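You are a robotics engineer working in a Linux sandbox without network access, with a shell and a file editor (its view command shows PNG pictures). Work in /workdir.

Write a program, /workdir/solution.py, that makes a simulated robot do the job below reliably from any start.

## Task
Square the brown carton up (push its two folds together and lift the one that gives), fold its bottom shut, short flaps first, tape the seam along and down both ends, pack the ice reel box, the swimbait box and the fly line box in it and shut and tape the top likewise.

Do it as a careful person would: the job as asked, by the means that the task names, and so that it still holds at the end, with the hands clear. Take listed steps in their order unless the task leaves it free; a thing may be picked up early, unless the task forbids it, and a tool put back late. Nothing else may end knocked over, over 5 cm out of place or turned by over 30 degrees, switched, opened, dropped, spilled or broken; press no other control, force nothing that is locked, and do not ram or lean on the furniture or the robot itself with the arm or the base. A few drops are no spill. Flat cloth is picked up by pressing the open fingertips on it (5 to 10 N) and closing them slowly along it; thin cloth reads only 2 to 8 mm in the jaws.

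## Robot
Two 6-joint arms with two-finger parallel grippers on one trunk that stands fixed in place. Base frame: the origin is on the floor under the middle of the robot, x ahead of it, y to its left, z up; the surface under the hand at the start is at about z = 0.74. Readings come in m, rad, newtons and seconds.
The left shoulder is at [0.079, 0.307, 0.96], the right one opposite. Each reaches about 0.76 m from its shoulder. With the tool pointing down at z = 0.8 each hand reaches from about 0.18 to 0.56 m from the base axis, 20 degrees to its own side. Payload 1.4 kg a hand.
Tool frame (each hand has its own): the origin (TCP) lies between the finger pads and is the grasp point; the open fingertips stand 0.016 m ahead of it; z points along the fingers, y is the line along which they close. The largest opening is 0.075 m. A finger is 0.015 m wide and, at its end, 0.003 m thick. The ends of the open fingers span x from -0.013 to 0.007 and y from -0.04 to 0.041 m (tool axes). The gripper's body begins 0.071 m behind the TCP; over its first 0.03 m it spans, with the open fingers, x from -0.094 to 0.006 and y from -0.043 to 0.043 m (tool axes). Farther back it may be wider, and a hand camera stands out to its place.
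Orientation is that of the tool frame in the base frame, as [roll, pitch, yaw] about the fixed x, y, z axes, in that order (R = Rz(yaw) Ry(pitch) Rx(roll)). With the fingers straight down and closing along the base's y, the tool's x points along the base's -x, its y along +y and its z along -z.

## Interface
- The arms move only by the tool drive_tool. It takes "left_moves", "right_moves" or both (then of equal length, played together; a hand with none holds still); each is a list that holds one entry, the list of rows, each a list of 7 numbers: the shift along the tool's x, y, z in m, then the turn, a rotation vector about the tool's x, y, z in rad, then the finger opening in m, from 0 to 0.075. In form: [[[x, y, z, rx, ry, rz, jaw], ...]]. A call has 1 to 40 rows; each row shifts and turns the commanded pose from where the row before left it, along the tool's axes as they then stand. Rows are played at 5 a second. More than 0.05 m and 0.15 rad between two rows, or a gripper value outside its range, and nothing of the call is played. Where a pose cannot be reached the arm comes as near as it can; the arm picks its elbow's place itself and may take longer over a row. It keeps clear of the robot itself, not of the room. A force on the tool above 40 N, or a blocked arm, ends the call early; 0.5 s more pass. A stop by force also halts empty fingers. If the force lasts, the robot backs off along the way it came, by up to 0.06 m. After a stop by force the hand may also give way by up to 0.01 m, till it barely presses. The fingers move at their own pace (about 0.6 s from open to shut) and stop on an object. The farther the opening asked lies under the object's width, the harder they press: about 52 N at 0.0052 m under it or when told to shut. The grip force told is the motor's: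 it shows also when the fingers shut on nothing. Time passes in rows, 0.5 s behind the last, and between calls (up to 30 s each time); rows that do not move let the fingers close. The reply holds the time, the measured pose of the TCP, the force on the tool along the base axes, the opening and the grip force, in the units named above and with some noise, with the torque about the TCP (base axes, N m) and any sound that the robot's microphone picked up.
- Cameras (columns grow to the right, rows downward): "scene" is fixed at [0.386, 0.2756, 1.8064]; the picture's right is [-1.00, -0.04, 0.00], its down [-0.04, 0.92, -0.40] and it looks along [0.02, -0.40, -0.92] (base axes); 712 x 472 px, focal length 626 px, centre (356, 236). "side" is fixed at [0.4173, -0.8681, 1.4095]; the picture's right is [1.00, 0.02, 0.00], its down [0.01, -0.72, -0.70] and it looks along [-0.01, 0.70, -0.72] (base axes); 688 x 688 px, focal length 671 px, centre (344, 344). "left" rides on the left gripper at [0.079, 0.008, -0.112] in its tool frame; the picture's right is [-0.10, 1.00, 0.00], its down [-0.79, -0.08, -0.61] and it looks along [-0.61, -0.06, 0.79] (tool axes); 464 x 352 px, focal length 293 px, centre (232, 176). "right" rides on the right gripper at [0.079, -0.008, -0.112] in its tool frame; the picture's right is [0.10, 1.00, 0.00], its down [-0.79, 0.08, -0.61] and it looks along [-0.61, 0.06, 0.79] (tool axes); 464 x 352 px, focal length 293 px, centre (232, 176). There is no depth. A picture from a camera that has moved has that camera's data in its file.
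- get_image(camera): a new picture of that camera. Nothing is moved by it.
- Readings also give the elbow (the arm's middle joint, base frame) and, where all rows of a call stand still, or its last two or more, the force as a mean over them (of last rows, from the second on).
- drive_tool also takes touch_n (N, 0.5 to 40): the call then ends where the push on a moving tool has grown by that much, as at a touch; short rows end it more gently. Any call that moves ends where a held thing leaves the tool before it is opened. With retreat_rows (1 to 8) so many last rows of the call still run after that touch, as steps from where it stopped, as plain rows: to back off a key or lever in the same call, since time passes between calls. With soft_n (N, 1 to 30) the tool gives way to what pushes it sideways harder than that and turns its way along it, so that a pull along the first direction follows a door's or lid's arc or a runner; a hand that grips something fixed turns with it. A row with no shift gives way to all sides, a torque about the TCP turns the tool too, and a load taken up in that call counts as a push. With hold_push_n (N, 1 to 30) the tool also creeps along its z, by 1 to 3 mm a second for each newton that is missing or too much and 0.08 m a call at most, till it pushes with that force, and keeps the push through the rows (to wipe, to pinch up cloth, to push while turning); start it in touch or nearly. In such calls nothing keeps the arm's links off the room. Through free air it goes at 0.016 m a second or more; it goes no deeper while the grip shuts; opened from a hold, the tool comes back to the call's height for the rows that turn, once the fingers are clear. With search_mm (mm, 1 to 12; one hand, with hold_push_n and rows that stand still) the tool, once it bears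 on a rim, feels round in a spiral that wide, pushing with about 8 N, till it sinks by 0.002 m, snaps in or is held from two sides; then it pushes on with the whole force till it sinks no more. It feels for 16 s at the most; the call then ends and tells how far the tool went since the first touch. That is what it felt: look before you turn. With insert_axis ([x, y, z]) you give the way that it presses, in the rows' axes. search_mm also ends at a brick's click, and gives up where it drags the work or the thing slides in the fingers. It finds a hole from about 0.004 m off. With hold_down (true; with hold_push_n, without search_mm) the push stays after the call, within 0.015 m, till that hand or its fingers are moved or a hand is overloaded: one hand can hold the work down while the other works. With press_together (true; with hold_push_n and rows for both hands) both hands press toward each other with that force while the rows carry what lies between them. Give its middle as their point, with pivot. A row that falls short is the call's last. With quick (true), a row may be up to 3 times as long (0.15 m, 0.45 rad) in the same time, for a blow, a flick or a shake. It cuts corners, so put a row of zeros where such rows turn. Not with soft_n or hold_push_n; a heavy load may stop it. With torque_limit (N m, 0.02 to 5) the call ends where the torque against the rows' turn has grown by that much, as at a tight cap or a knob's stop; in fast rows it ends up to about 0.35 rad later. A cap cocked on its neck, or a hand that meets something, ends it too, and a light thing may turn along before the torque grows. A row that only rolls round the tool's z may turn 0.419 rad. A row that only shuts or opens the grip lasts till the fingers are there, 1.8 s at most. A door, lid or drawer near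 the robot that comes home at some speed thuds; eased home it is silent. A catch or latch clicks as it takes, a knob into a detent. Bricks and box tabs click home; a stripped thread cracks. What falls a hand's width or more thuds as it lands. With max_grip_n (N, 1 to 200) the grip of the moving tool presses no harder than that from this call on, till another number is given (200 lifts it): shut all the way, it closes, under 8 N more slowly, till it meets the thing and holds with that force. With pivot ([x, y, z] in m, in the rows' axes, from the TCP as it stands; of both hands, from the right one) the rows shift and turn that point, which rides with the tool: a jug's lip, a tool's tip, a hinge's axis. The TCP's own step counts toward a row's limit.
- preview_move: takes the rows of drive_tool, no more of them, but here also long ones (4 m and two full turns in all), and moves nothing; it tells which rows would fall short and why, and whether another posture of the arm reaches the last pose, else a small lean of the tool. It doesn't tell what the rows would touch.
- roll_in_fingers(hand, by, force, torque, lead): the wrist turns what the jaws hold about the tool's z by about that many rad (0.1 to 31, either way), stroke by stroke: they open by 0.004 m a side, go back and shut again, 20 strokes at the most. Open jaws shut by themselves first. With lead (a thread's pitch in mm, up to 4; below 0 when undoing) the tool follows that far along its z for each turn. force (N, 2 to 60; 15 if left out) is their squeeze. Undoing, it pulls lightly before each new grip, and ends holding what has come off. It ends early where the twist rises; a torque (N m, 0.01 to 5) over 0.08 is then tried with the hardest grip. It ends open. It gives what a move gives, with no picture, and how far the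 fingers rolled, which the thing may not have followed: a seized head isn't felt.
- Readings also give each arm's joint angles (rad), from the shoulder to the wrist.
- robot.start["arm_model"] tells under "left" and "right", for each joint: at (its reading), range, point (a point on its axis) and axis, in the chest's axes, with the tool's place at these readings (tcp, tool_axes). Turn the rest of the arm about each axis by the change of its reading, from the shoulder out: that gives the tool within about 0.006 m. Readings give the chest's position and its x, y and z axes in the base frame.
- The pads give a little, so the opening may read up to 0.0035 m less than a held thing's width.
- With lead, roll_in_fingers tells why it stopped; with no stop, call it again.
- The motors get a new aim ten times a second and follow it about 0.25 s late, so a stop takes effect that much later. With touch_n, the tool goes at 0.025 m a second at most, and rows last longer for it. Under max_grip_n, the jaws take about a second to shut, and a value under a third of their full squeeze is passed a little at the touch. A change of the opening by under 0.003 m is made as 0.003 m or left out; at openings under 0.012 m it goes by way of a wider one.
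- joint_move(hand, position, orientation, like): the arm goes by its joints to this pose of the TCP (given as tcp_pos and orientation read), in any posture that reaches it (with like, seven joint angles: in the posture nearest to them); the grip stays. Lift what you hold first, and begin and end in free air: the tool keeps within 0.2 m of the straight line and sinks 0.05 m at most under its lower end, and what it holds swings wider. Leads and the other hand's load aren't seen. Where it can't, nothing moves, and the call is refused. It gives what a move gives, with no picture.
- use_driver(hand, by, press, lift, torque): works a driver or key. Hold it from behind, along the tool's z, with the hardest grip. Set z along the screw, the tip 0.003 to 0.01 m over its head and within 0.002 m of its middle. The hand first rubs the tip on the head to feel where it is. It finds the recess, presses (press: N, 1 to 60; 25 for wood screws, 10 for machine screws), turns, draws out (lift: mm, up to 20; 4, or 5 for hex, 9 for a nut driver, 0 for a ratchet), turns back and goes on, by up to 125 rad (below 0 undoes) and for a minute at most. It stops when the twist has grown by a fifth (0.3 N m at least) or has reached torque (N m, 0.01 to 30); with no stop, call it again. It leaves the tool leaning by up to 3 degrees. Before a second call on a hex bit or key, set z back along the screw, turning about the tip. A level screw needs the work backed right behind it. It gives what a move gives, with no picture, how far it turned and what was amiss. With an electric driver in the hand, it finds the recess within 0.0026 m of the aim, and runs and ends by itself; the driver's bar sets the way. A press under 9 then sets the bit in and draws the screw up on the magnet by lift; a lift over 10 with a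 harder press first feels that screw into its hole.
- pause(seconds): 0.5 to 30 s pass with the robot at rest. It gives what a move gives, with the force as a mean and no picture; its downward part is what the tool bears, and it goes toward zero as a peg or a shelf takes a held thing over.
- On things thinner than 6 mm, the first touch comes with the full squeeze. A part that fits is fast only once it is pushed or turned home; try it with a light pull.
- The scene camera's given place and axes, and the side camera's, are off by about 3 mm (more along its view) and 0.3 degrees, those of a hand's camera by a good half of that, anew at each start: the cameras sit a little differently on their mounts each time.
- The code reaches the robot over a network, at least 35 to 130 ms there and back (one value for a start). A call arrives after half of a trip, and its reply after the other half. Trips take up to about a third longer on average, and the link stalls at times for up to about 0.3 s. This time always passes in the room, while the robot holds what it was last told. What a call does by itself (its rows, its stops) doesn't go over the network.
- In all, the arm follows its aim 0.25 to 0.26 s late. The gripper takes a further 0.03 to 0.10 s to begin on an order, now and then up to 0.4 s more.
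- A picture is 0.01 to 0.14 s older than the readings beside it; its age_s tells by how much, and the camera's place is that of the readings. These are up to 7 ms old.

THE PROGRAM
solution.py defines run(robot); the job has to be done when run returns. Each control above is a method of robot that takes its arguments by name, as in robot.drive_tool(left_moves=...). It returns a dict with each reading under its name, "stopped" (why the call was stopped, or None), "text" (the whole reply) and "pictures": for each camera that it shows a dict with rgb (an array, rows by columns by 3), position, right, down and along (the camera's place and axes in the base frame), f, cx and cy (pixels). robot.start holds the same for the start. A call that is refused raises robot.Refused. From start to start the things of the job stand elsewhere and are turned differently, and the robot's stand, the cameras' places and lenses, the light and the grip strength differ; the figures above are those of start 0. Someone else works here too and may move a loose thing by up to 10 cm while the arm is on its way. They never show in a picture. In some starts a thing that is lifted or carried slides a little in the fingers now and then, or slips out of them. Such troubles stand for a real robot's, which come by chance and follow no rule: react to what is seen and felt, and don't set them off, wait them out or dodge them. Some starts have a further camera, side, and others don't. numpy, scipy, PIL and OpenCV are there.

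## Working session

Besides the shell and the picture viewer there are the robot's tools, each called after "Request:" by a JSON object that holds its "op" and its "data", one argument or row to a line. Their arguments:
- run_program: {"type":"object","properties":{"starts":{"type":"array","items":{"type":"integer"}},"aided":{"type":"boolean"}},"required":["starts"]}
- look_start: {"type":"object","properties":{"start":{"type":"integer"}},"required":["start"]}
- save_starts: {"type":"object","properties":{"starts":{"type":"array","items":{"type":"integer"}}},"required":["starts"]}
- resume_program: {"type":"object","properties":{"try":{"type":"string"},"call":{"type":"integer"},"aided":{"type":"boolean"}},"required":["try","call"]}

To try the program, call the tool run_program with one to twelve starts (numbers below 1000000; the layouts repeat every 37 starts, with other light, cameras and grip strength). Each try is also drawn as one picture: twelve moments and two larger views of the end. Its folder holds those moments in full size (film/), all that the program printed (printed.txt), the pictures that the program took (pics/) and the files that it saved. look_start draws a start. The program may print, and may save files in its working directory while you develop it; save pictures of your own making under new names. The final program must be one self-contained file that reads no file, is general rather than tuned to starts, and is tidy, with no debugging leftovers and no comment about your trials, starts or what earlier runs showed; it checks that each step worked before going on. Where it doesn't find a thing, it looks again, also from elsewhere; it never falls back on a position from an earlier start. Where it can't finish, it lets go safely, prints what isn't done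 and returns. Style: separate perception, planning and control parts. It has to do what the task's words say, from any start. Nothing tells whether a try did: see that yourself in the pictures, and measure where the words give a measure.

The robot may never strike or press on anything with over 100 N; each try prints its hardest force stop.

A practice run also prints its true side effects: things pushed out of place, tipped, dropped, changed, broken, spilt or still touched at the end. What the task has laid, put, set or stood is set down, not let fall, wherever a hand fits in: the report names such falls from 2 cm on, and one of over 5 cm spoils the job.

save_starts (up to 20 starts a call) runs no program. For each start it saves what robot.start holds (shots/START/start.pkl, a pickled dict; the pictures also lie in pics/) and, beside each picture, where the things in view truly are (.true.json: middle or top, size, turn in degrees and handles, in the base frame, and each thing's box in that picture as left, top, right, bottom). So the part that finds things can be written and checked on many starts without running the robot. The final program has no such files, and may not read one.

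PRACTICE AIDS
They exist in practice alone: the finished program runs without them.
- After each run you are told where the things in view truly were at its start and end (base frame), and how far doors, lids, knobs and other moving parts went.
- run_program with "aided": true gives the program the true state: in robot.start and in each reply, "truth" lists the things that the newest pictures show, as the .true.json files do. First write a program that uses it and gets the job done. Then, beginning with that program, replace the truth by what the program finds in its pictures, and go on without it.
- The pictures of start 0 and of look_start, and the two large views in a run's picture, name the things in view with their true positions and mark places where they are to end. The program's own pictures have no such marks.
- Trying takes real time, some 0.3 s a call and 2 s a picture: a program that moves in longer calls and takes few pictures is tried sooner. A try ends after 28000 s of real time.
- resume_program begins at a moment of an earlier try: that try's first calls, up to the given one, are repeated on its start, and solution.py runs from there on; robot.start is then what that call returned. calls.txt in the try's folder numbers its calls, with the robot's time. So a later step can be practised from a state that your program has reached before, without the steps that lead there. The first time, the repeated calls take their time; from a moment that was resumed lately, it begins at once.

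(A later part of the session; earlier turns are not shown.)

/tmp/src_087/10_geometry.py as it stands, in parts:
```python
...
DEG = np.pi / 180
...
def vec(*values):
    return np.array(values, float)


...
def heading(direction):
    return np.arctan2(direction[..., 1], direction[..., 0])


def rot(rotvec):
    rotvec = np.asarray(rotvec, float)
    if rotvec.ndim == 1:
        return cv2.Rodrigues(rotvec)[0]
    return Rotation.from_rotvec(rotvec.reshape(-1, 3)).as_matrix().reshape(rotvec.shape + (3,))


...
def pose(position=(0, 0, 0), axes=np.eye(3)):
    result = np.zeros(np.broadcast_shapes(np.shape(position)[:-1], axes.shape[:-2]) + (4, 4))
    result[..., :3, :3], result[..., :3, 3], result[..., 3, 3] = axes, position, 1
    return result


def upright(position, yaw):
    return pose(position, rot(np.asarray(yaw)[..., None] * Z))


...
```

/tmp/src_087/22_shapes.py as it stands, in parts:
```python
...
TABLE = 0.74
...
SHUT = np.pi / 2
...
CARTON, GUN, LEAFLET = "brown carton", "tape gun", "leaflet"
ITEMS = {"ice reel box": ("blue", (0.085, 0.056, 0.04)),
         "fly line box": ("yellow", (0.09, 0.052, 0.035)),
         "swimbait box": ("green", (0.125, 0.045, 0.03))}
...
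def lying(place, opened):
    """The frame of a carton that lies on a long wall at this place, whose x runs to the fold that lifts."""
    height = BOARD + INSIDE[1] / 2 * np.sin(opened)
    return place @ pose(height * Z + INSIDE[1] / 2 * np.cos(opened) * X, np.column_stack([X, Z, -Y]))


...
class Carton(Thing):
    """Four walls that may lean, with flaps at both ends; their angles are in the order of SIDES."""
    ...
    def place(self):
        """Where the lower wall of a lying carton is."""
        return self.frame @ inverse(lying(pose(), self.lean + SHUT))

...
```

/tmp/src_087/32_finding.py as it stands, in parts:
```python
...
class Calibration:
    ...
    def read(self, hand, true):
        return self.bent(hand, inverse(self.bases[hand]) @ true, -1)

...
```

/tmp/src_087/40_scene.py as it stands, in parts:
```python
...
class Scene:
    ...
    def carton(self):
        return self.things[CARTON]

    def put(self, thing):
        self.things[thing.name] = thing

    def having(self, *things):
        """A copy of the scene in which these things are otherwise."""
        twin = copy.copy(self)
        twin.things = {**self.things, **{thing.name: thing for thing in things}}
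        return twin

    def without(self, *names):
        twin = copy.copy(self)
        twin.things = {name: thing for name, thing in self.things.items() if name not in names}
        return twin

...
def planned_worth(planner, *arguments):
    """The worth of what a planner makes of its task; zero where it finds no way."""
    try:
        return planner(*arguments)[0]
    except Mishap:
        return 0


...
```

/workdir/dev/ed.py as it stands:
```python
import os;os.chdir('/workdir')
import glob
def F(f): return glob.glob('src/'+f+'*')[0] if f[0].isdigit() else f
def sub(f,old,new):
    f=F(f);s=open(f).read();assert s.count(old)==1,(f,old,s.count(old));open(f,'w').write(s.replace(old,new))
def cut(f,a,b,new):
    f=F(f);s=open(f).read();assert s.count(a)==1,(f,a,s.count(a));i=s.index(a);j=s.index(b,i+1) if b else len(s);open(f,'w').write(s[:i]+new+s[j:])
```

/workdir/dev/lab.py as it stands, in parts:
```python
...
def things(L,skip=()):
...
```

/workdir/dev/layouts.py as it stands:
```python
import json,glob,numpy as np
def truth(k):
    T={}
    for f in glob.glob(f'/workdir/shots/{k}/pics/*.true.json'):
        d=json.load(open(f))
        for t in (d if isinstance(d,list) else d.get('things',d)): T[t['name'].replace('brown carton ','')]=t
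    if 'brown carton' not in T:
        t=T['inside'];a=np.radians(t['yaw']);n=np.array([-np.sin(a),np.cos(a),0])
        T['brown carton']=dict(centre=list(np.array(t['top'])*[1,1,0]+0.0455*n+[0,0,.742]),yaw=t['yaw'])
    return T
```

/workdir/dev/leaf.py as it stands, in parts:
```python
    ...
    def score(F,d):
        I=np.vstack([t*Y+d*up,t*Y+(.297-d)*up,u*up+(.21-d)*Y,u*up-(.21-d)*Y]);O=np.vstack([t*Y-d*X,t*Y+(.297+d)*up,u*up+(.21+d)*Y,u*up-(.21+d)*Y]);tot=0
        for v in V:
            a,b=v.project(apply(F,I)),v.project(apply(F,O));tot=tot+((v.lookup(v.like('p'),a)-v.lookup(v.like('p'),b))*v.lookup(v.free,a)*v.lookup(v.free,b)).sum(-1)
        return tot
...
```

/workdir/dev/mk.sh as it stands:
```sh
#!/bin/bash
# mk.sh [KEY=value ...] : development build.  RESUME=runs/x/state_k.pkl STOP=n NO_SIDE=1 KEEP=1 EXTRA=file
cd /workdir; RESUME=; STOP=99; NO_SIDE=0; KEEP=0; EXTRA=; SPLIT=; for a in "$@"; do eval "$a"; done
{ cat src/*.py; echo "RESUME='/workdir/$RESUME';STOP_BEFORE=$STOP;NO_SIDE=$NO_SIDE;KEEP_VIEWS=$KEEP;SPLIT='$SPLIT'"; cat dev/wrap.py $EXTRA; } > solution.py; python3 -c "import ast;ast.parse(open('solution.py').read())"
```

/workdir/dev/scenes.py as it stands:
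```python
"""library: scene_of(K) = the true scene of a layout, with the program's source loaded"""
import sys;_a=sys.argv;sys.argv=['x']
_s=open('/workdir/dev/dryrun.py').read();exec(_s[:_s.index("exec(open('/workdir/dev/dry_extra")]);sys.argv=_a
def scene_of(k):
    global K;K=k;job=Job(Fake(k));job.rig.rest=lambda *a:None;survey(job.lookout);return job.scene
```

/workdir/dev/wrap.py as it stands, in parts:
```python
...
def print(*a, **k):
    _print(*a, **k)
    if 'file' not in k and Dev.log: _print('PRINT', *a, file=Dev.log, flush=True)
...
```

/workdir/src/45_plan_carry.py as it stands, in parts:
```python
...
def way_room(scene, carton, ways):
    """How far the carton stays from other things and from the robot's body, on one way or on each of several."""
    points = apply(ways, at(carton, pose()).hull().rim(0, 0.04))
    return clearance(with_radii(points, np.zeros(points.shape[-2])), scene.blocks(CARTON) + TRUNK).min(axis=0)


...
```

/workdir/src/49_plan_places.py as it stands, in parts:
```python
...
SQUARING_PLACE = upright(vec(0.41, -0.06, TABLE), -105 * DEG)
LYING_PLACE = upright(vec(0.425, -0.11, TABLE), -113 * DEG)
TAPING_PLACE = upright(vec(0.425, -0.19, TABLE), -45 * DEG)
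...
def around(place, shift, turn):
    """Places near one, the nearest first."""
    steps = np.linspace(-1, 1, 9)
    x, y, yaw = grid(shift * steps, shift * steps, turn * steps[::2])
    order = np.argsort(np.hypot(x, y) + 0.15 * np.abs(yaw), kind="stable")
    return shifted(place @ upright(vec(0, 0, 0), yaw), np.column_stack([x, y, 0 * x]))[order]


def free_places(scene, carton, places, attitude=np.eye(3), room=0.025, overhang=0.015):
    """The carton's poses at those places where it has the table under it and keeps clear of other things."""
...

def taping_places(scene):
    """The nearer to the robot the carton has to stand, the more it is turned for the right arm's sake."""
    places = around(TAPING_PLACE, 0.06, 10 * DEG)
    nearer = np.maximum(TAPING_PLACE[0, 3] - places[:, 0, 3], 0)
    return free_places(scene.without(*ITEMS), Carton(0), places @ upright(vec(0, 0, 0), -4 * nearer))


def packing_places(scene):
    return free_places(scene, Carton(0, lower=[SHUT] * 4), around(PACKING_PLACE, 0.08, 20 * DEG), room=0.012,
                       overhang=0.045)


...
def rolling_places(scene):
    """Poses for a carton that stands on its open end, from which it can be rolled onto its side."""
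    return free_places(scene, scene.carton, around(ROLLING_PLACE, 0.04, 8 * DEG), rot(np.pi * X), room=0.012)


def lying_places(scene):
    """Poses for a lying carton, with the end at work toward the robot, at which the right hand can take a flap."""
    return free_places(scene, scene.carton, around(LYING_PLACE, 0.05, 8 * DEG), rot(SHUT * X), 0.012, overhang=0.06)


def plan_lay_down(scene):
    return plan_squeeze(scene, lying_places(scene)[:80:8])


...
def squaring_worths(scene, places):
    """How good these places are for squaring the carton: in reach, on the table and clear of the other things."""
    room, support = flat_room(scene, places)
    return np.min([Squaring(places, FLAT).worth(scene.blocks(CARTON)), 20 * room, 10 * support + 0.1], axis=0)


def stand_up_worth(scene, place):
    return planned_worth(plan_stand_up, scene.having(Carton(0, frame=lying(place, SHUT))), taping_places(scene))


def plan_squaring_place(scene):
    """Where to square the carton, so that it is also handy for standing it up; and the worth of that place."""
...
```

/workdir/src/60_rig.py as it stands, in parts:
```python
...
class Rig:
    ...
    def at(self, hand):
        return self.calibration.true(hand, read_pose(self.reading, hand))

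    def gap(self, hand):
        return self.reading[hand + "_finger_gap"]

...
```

```bash
cd /workdir && cat > dev/st30.py <<'EOF'
exec(open('/workdir/dev/scenes.py').read())
s=scene_of(13).without(*ITEMS); print(s.table, s.things[LEAFLET].frame[:3,3])
places = around(SQUARING_PLACE, 0.06, 8 * DEG); score = squaring_worths(s, places); distance, angle = gap(places, SQUARING_PLACE)
order=np.argsort(distance + 0.15 * angle - np.minimum(score, 0.22))
print(taping_places(s)[0][:3,3], len(taping_places(s)))
for i in order[:40]:
    p=places[i]; print(p[:2,3].round(3),round(heading(p[:3,0])/DEG),round(score[i],2),round(stand_up_worth(s,p),2),end=' | ')
EOF
python3 dev/st30.py; timeout 300 python3 dev/dryrun.py 31 2 2>&1 | tail -8
```

```text
[[-1.     0.     0.15 ]
 [ 0.     1.    -0.445]
 [ 1.     0.    -1.   ]
 [ 0.    -1.    -0.8  ]] [ 0.554 -0.11   0.74 ]
[ 0.38  -0.19   0.867] 87
[ 0.38 -0.06] -105 0.22 0 | [ 0.38  -0.075] -105 0.23 0 | [ 0.395 -0.06 ] -97 0.3 0 | [ 0.38  -0.045] -105 0.21 0 | [ 0.38 -0.06] -101 0.27 0 | [ 0.395 -0.075] -97 0.3 0 | [ 0.395 -0.045] -97 0.29 0 | [ 0.38 -0.09] -105 0.24 0 | [ 0.38  -0.075] -101 0.28 0 | [ 0.38  -0.045] -101 0.26 0 | [ 0.365 -0.06 ] -105 0.24 0 | [ 0.365 -0.045] -105 0.23 0 | [ 0.365 -0.075] -105 0.25 0 | [ 0.38 -0.06] -97 0.31 0 | [ 0.38 -0.09] -101 0.29 0 | [ 0.38 -0.03] -101 0.25 0 | [ 0.395 -0.06 ] -101 0.19 0.04 | [ 0.365 -0.03 ] -105 0.22 0 | [ 0.38  -0.105] -105 0.25 0 | [ 0.365 -0.09 ] -105 0.26 0 | [ 0.38  -0.045] -97 0.3 0 | [ 0.38  -0.075] -97 0.33 0 | [ 0.395 -0.03 ] -97 0.28 0 | [ 0.395 -0.09 ] -97 0.3 0 | [ 0.395 -0.045] -101 0.2 0.04 | [ 0.365 -0.06 ] -101 0.29 0 | [ 0.365 -0.075] -101 0.3 0 | [ 0.365 -0.045] -101 0.28 0 | [ 0.38 -0.03] -105 0.2 0 | [ 0.395 -0.03 ] -101 0.2 0.04 | [ 0.38 -0.09] -97 0.34 0 |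 [ 0.38 -0.03] -97 0.29 0 | [ 0.365 -0.105] -105 0.27 0 | [ 0.38  -0.015] -101 0.24 0 | [ 0.38  -0.105] -101 0.3 0 | [ 0.365 -0.03 ] -101 0.27 0 | [ 0.365 -0.09 ] -101 0.31 0 | [ 0.395 -0.075] -101 0.19 0.04 | [ 0.365 -0.06 ] -97 0.33 0 | [ 0.38 -0.12] -105 0.26 0 | 31 Tf Ti Ts S sq pr f38 f40 f22 f11 tape t15 G G S r26 pr Pl16 Pl17 Pl14 Pl20 Pl21 Pl22 pl f41 f40 f22 f12 tape t19 G | 757s 270 calls, cpu 73s
 2 Ti Tf Ts S sq pr f35 f33 f22 f11 tape t21 G G S r26 pr Pl8 Pl8 Pl15 Pl16 Pl21 Pl22 pl f41 f37 f22 f12 tape t25 G | 764s 269 calls, cpu 74s
```

```bash
cd /workdir && cat > dev/st30.py <<'EOF'
exec(open('/workdir/dev/scenes.py').read())
for k in (13,31,2):
  s=scene_of(k).without(*ITEMS); print(k)
  for low,places in ((0,taping_places),(SHUT,packing_places)):
    t=s.having(Carton(0,lower=[low]*4,frame=pose()))
    for f in lying_places(t)[:80:8]:
        u=t.having(at(t.carton,f)); print(f[:2,3].round(3),round(heading(f[:3,0])/DEG),round(planned_worth(plan_stand_up,u,places(u)),2),end=' | ')
    print()
EOF
python3 dev/st30.py; sed -n '/^def survey/,/^def run/p' dev/dry_extra.py | head -50
```

```text
13
[ 0.375 -0.11 ] -109 0.04 | [ 0.375 -0.085] -105 0 | 
[ 0.425 -0.11 ] -113 0.29 | [ 0.412 -0.098] -113 0.29 | [ 0.425 -0.122] -109 0.26 | [ 0.4   -0.098] -113 0.29 | [ 0.412 -0.098] -109 0.26 | [ 0.425 -0.098] -105 0.24 | [ 0.425 -0.085] -117 0.29 | [ 0.4   -0.098] -109 0.26 | [ 0.412 -0.122] -105 0.23 | [ 0.412 -0.072] -113 0.26 | 
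31
[ 0.387 -0.11 ] -113 0.25 | [ 0.4   -0.098] -105 0.22 | [ 0.387 -0.135] -109 0.19 | [ 0.375 -0.11 ] -117 0.24 | [ 0.375 -0.148] -113 0.18 | [ 0.4   -0.072] -105 0.22 | [ 0.375 -0.11 ] -121 0.23 | [ 0.375 -0.072] -117 0.21 | [ 0.375 -0.135] -105 0 | [ 0.375 -0.148] -121 0.25 | 
[ 0.425 -0.11 ] -113 0.29 | [ 0.412 -0.098] -113 0.29 | [ 0.425 -0.122] -109 0.26 | [ 0.45 -0.11] -113 0.27 | [ 0.45  -0.098] -113 0.27 | [ 0.438 -0.098] -109 0.26 | [ 0.438 -0.11 ] -105 0.22 | [ 0.425 -0.135] -109 0.25 | [ 0.462 -0.11 ] -113 0.26 | [ 0.412 -0.085] -109 0.27 | 
2
[ 0.425 -0.11 ] -113 0.25 | [ 0.425 -0.11 ] -105 0.22 | [ 0.4  -0.11] -113 0.26 | [ 0.412 -0.122] -109 0.25 | [ 0.425 -0.098] -105 0.23 | [ 0.425 -0.085] -109 0.25 | [ 0.412 -0.135] -117 0.26 | [ 0.412 -0.098] -105 0.24 | [ 0.387 -0.135] -113 0.25 | [ 0.4  -0.11] -121 0.23 | 
[ 0.425 -0.11 ] -113 0.29 | [ 0.412 -0.098] -113 0.29 | [ 0.425 -0.122] -109 0.26 | [ 0.45 -0.11] -113 0.27 | [ 0.45  -0.098] -113 0.27 | [ 0.438 -0.098] -109 0.26 | [ 0.438 -0.11 ] -105 0.22 | [ 0.425 -0.135] -109 0.25 | [ 0.462 -0.11 ] -113 0.26 | [ 0.412 -0.085] -109 0.27 | 
```

```bash
cd /workdir && ls -d runs/*start13; cat dev/dry_extra.py | head -60; sed -n '/^def opening_stages/,/^def /p' src/22_shapes.py
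```

```text
runs/080_start13
def wrapped(cls,name,before=None,after=None):
    old=getattr(cls,name) if cls else globals()[name]
    def f(*a,**k):
        if before:before(*a,**k)
        r=old(*a,**k)
        if after:after(r,*a,**k)
        return r
    setattr(cls,name,f) if cls else globals().__setitem__(name,f)
def top(*names): return sys._getframe(3).f_code.co_name in names
def inspect_flaps(s,h,f=(),a=0):
    if a is not None: s.scene.put(s.scene.carton.folded(f,a))
    frame = s.scene.carton.rightward().frame
    points = apply(frame, np.column_stack(grid((-0.11, 0, 0.11), (-0.07, 0.07), [LID])))
    for eye in (h,OTHER[h]):
        if eye not in s.rig.held: s.look(eye, points, facing=unit(Z - 0.7 * SIDE[eye] * frame[:3, 0]), distance=0.27)
Lookout.inspect_flaps=inspect_flaps
Lookout.read_flaps=lambda s,v,f,*a:SHUT
Lookout.sees_inside=lambda *a:True
Lookout.inspect_load=lambda s,h,**k:s.rig.held[h][1]
Lookout.inspect_tape=lambda s:True
Lookout.views=lambda s,*a:[]
class Heard(list):
    def clear(s): s[:]=['rip']
wrapped(Rig,'__init__',None,lambda r,s,*a:setattr(s,'heard',Heard()))
wrapped(Job,'take',lambda s,name,hand,grip:Rig.fake_gap.update({hand:width_in(s.scene.things[name],grip)-.002}))
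wrapped(Rig,'release',None,lambda r,s,hand:None)
wrapped(Rig,'set_fingers',None,lambda r,s,hand,o,*a,**k:o>0.01 and Rig.fake_gap.pop(hand,0))
wrapped(Job,'transfer',lambda s,name,goals:notes.append('T'+name[0]))
wrapped(Job,'clasp',lambda s,c,*a:Rig.fake_gap.update({c.hand:.003}),lambda r,s,c,*a:Rig.fake_gap.pop(c.hand,0))
wrapped(None,'plan_fold',None,lambda r,*a,**k:top('plan_at') and notes.append(f"f{100*r[0]:.0f}"))
wrapped(None,'best_place',None,lambda r,*a:notes.append('BEST'+xyy(r)))
wrapped(None,'plan_taping',None,lambda r,*a:top('plan_at') and notes.append(f"t{100*r[0]:.0f}"))
wrapped(Job,'pull',lambda s,name:notes.append('pull'))
wrapped(Job,'slide',lambda s,g:notes.append('S'))
wrapped(Job,'square',lambda s:notes.append('sq'))
wrapped(Job,'pinch_carry',lambda s,h,*a:notes.append('p'+h[0]))
def print(*a,**k):
    if a and a[0]=='trying again:': notes.append(f'[{a[1]}]'.replace('the arms find no way to','no'))
    else: __builtins__.print(*a,**k)
wrapped(Job,'take_gun',lambda s,grip:(Rig.fake_gap.update({'right':.022}),notes.append('G')))
wrapped(None,'plan_packing',None,lambda r,*a,**k:top("put_in","plan_at") and notes.append(f"P{r[1][0]}{100*r[0]:.0f}"))
wrapped(None,'plan_squeeze',None,lambda r,*a:sys._getframe(4).f_code.co_name=='plan_at' and notes.append(f'r{100*r[0]:.0f}'))
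wrapped(Job,'tape',lambda s:notes.append('tape'))
def opening_stages(place):
    """The carton lying at a place: squared up, half open and flat."""
    return [Carton(opened - SHUT, frame=lying(place, opened)) for opened in (85 * DEG, 45 * DEG, FLAT)]


def item(name):
```

```bash
cd /workdir && grep "PRINT\|===== [345]\|pinch_carry\|LOC brown" runs/080_start13/log.txt | grep -v travel | sed -n '/===== 3/,/===== 5/p' | sed 's/ b .* @/ @/' | cut -c1-170; cat > dev/st30.py <<'EOF'
exec(open('/workdir/dev/scenes.py').read())
s=scene_of(13).without(*ITEMS)
T=taping_places(s); print(len(T),[ (p[:2,3].round(3).tolist(),round(heading(p[:3,0])/DEG)) for p in T[::12]])
for x in (.365,.38,.39):
  for yaw in (-97,-105,-113,-121):
    row=[]
    for y in (-.12,-.09,-.06,-.03):
        u=s.having(Carton(0,frame=lying(upright(vec(x,y,TABLE),yaw*DEG),SHUT)))
        row.append(f"{planned_worth(plan_stand_up,u,T):.2f}/{planned_worth(plan_stand_up,u,packing_places(u)):.2f}({1000*way_room(u,u.carton,u.carton.frame[None]):.0f})")
    print(x,yaw,*row)
EOF
python3 dev/st30.py
```

```text
[83 173s] ===== 3 squaring the carton up real=210
[90 179s] LOC brown carton (0.346,-0.115,0.746,-109) ['sc', 'si', 'le', 'ri'] err[-1.5  0.9 -0.2] -0.1d lean-88.0 up[0. 0. 0. 0.]  w2 @0.372,-0.045,0.742 y-109 t0
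[106 224s] LOC brown carton (0.362,-0.071,0.818,-109) ['le', 'ri', 'sc', 'si'] err[ 0.2  2.  -0.2] -0.3d lean-7.1 up[-0.  0. -0.  0.]  w83 @0.365,-0.064,0.742 y-109 t0
[107 226s] ===== 4 standing the carton bottom up real=272
[113 236s] LOC brown carton (0.358,-0.071,0.818,-109) ['sc', 'si', 'le', 'ri'] err[-3.9  2.8 -0.2] +0.1d lean-7.5 up[-0. -0.  0.  0.]  w83 @0.365,-0.064,0.742 y-109 t0
[123 250s] LOC brown carton (0.354,-0.039,0.818,-113) ['le', 'ri', 'sc', 'si'] err[-1.2  3.8 -0.2] +0.1d lean-7.3 up[-0. -0.  0.  0.]  w82 @0.359,-0.034,0.742 y-113 t0
[128 262s] LOC brown carton (0.353,-0.041,0.818,-113) ['sc', 'si', 'ri'] err[-2.2  1.5 -0.3] +0.1d lean-7.5 up[-0. -0.  0.  0.]  w82 @0.359,-0.034,0.742 y-113 t0
[132 276s] pinch_carry:2681 | r[ 0.433 -0.282  1.004] e[ 1. -3. -5.] 1.3d F[2. 0. 0.] g3 f14:bbf+0 f7:lbf-6 w92 @0.446,-0.142,0.890 y126 t89
[133 278s] pinch_carry:2682 | r[ 0.434 -0.283  0.969] e[ 2. -4.  0.] 0.7d F[ 1.  0. -1.] g3 f14:bbf-1 f1:lbf-4 w91 @0.443,-0.139,0.868 y127 t89
[135 281s] pinch_carry:2685 | r[ 0.363 -0.334  1.018] e[-1. -2. -1.] 1.0d F[ 0.  0. -2.] g29 w90 @0.442,-0.140,0.866 y127 t90
[141 284s] LOC brown carton (0.380,-0.183,0.867,127) ['ri', 'sc', 'si'] err[-0.9  3.4  1. ] +0.3d lean-0.2 up[ 1. -0. -0. -1.]  w90 @0.442,-0.140,0.866 y127 t90
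[142 286s] ===== 5 folding the bottom's short flaps real=351
87 [([0.38, -0.19], -55), ([0.365, -0.205], -59), ([0.365, -0.19], -64), ([0.38, -0.25], -55), ([0.38, -0.16], -45), ([0.365, -0.145], -54), ([0.365, -0.25], -64), ([0.365, -0.25], -49)]
0.365 -97 0.00/0.00(39) 0.00/0.00(40) 0.00/0.00(40) 0.00/0.00(41)
0.365 -105 0.00/0.00(27) 0.00/0.00(27) 0.00/0.00(28) 0.00/0.00(28)
0.365 -113 0.06/0.06(17) 0.06/0.06(18) 0.06/0.06(18) 0.06/0.06(19)
0.365 -121 0.24/0.25(11) 0.20/0.20(12) 0.10/0.10(12) 0.00/0.00(13)
0.38 -97 0.00/0.00(24) 0.00/0.00(25) 0.00/0.00(25) 0.00/0.00(26)
0.38 -105 0.00/0.00(12) 0.00/0.00(13) 0.00/0.00(13) 0.00/0.00(14)
0.38 -113 0.24/0.24(3) 0.23/0.24(4) 0.21/0.21(4) 0.13/0.13(5)
0.38 -121 0.24/0.25(-3) 0.20/0.20(-2) 0.13/0.13(-2) 0.00/0.00(-1)
0.39 -97 0.00/0.00(15) 0.00/0.00(15) 0.00/0.00(16) 0.00/0.00(16)
0.39 -105 0.10/0.10(3) 0.10/0.10(3) 0.10/0.10(4) 0.10/0.10(4)
0.39 -113 0.27/0.28(-6) 0.26/0.27(-5) 0.23/0.24(-5) 0.14/0.14(-4)
0.39 -121 0.24/0.25(-6) 0.22/0.23(-7) 0.18/0.18(-7) 0.00/0.00(-8)
```

```bash
cd /workdir && python3 - <<'EOF'
exec(open('/workdir/dev/ed.py').read())
cut('49','def taping_places(scene):','def packing_places','''def around_right(place, shift, turn, rate):
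    """Places near one; the nearer to the robot they are, the more they are turned for the right arm's sake."""
    places = around(place, shift, turn)
    return places @ upright(vec(0, 0, 0), -rate * np.maximum(place[0, 3] - places[:, 0, 3], 0))


def taping_places(scene):
    return free_places(scene.without(*ITEMS), Carton(0), around_right(TAPING_PLACE, 0.06, 10 * DEG, 4))


''')
sub('49','''    return free_places(scene, scene.carton, around(LYING_PLACE, 0.05, 8 * DEG), rot(SHUT * X), 0.012, overhang=0.06)''','''    places = around_right(LYING_PLACE, 0.06, 4 * DEG, 2.5)
    return free_places(scene, scene.carton, places, rot(SHUT * X), room=0.008, overhang=0.06)''')
sub('49','lying_places(scene)[:80:8]','lying_places(scene)[:30:5]')
EOF
cat > dev/st30.py <<'EOF'
exec(open('/workdir/dev/scenes.py').read())
for k in (13,31,2,19):
  s=scene_of(k).without(*ITEMS); print(k)
  for low,places in ((0,taping_places),(SHUT,packing_places)):
    t=s.having(Carton(0,lower=[low]*4,frame=pose()))
    for f in lying_places(t)[:30:5]:
        u=t.having(at(t.carton,f)); print(f[:2,3].round(3),round(heading(f[:3,0])/DEG),round(planned_worth(plan_stand_up,u,places(u)),2),end=' | ')
    if low: t.put(at(t.carton,rolling_places(t)[0]))
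    else: t.put(Carton(0,frame=lying(plan_squaring_place(s)[0],SHUT)))
    w,_,g=plan_lay_down(t); print('from',t.carton.frame[:2,3].round(3),'to',g[:2,3].round(3),round(w,2))
EOF
python3 dev/st30.py
```

```text
13
[ 0.365 -0.11 ] -122 0.23 | [ 0.365 -0.14 ] -122 0.25 | [ 0.365 -0.095] -120 0.22 | [ 0.365 -0.08 ] -124 0.14 | [ 0.365 -0.095] -118 0.21 | [ 0.365 -0.08 ] -126 0.16 | from [ 0.38 -0.06] to [ 0.365 -0.095] 0.35
[ 0.425 -0.11 ] -113 0.29 | [ 0.41 -0.11] -115 0.29 | [ 0.41 -0.11] -113 0.3 | [ 0.44 -0.11] -115 0.29 | [ 0.44  -0.095] -113 0.28 | [ 0.425 -0.095] -117 0.29 | from [ 0.425 -0.09 ] to [ 0.425 -0.11 ] 0.23
31
[ 0.395 -0.095] -113 0.25 | [ 0.38 -0.11] -121 0.23 | [ 0.38  -0.095] -117 0.24 | [ 0.38 -0.11] -123 0.22 | [ 0.38  -0.095] -115 0.24 | [ 0.395 -0.065] -115 0.22 | from [ 0.41 -0.06] to [ 0.38  -0.095] 0.41
[ 0.425 -0.11 ] -113 0.29 | [ 0.41 -0.11] -115 0.29 | [ 0.41 -0.11] -113 0.3 | [ 0.44 -0.11] -115 0.29 | [ 0.44  -0.095] -113 0.28 | [ 0.425 -0.095] -117 0.29 | from [ 0.425 -0.09 ] to [ 0.425 -0.11 ] 0.23
2
[ 0.425 -0.11 ] -113 0.25 | [ 0.41 -0.11] -115 0.25 | [ 0.425 -0.125] -115 0.26 | [ 0.41  -0.125] -115 0.26 | [ 0.425 -0.125] -109 0.24 | [ 0.41  -0.125] -113 0.26 | from [ 0.41 -0.06] to [ 0.425 -0.11 ] 0.42
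[ 0.425 -0.11 ] -113 0.29 | [ 0.41 -0.11] -115 0.29 | [ 0.41 -0.11] -113 0.3 | [ 0.44 -0.11] -115 0.29 | [ 0.44  -0.095] -113 0.28 | [ 0.425 -0.095] -117 0.29 | from [ 0.425 -0.09 ] to [ 0.425 -0.11 ] 0.23
19
[ 0.425 -0.11 ] -113 0.23 | [ 0.41 -0.11] -115 0.22 | [ 0.41 -0.11] -113 0.23 | [ 0.44 -0.11] -115 0.22 | [ 0.44  -0.095] -113 0.21 | [ 0.425 -0.095] -117 0.19 | from [ 0.41 -0.06] to [ 0.425 -0.11 ] 0.42
[ 0.425 -0.11 ] -113 0.29 | [ 0.41 -0.11] -115 0.29 | [ 0.41 -0.11] -113 0.29 | [ 0.44 -0.11] -115 0.29 | [ 0.44  -0.095] -113 0.28 | [ 0.425 -0.095] -117 0.29 | from [ 0.425 -0.09 ] to [ 0.425 -0.11 ] 0.23
```

```bash
cd /workdir && ls shots/*/pics/*side*.png | wc -l; for f in runs/08[139]_start*/log.txt; do grep -q "'si'" $f || echo "no side: $f"; done; bash dev/mk.sh
```

```text
37
```

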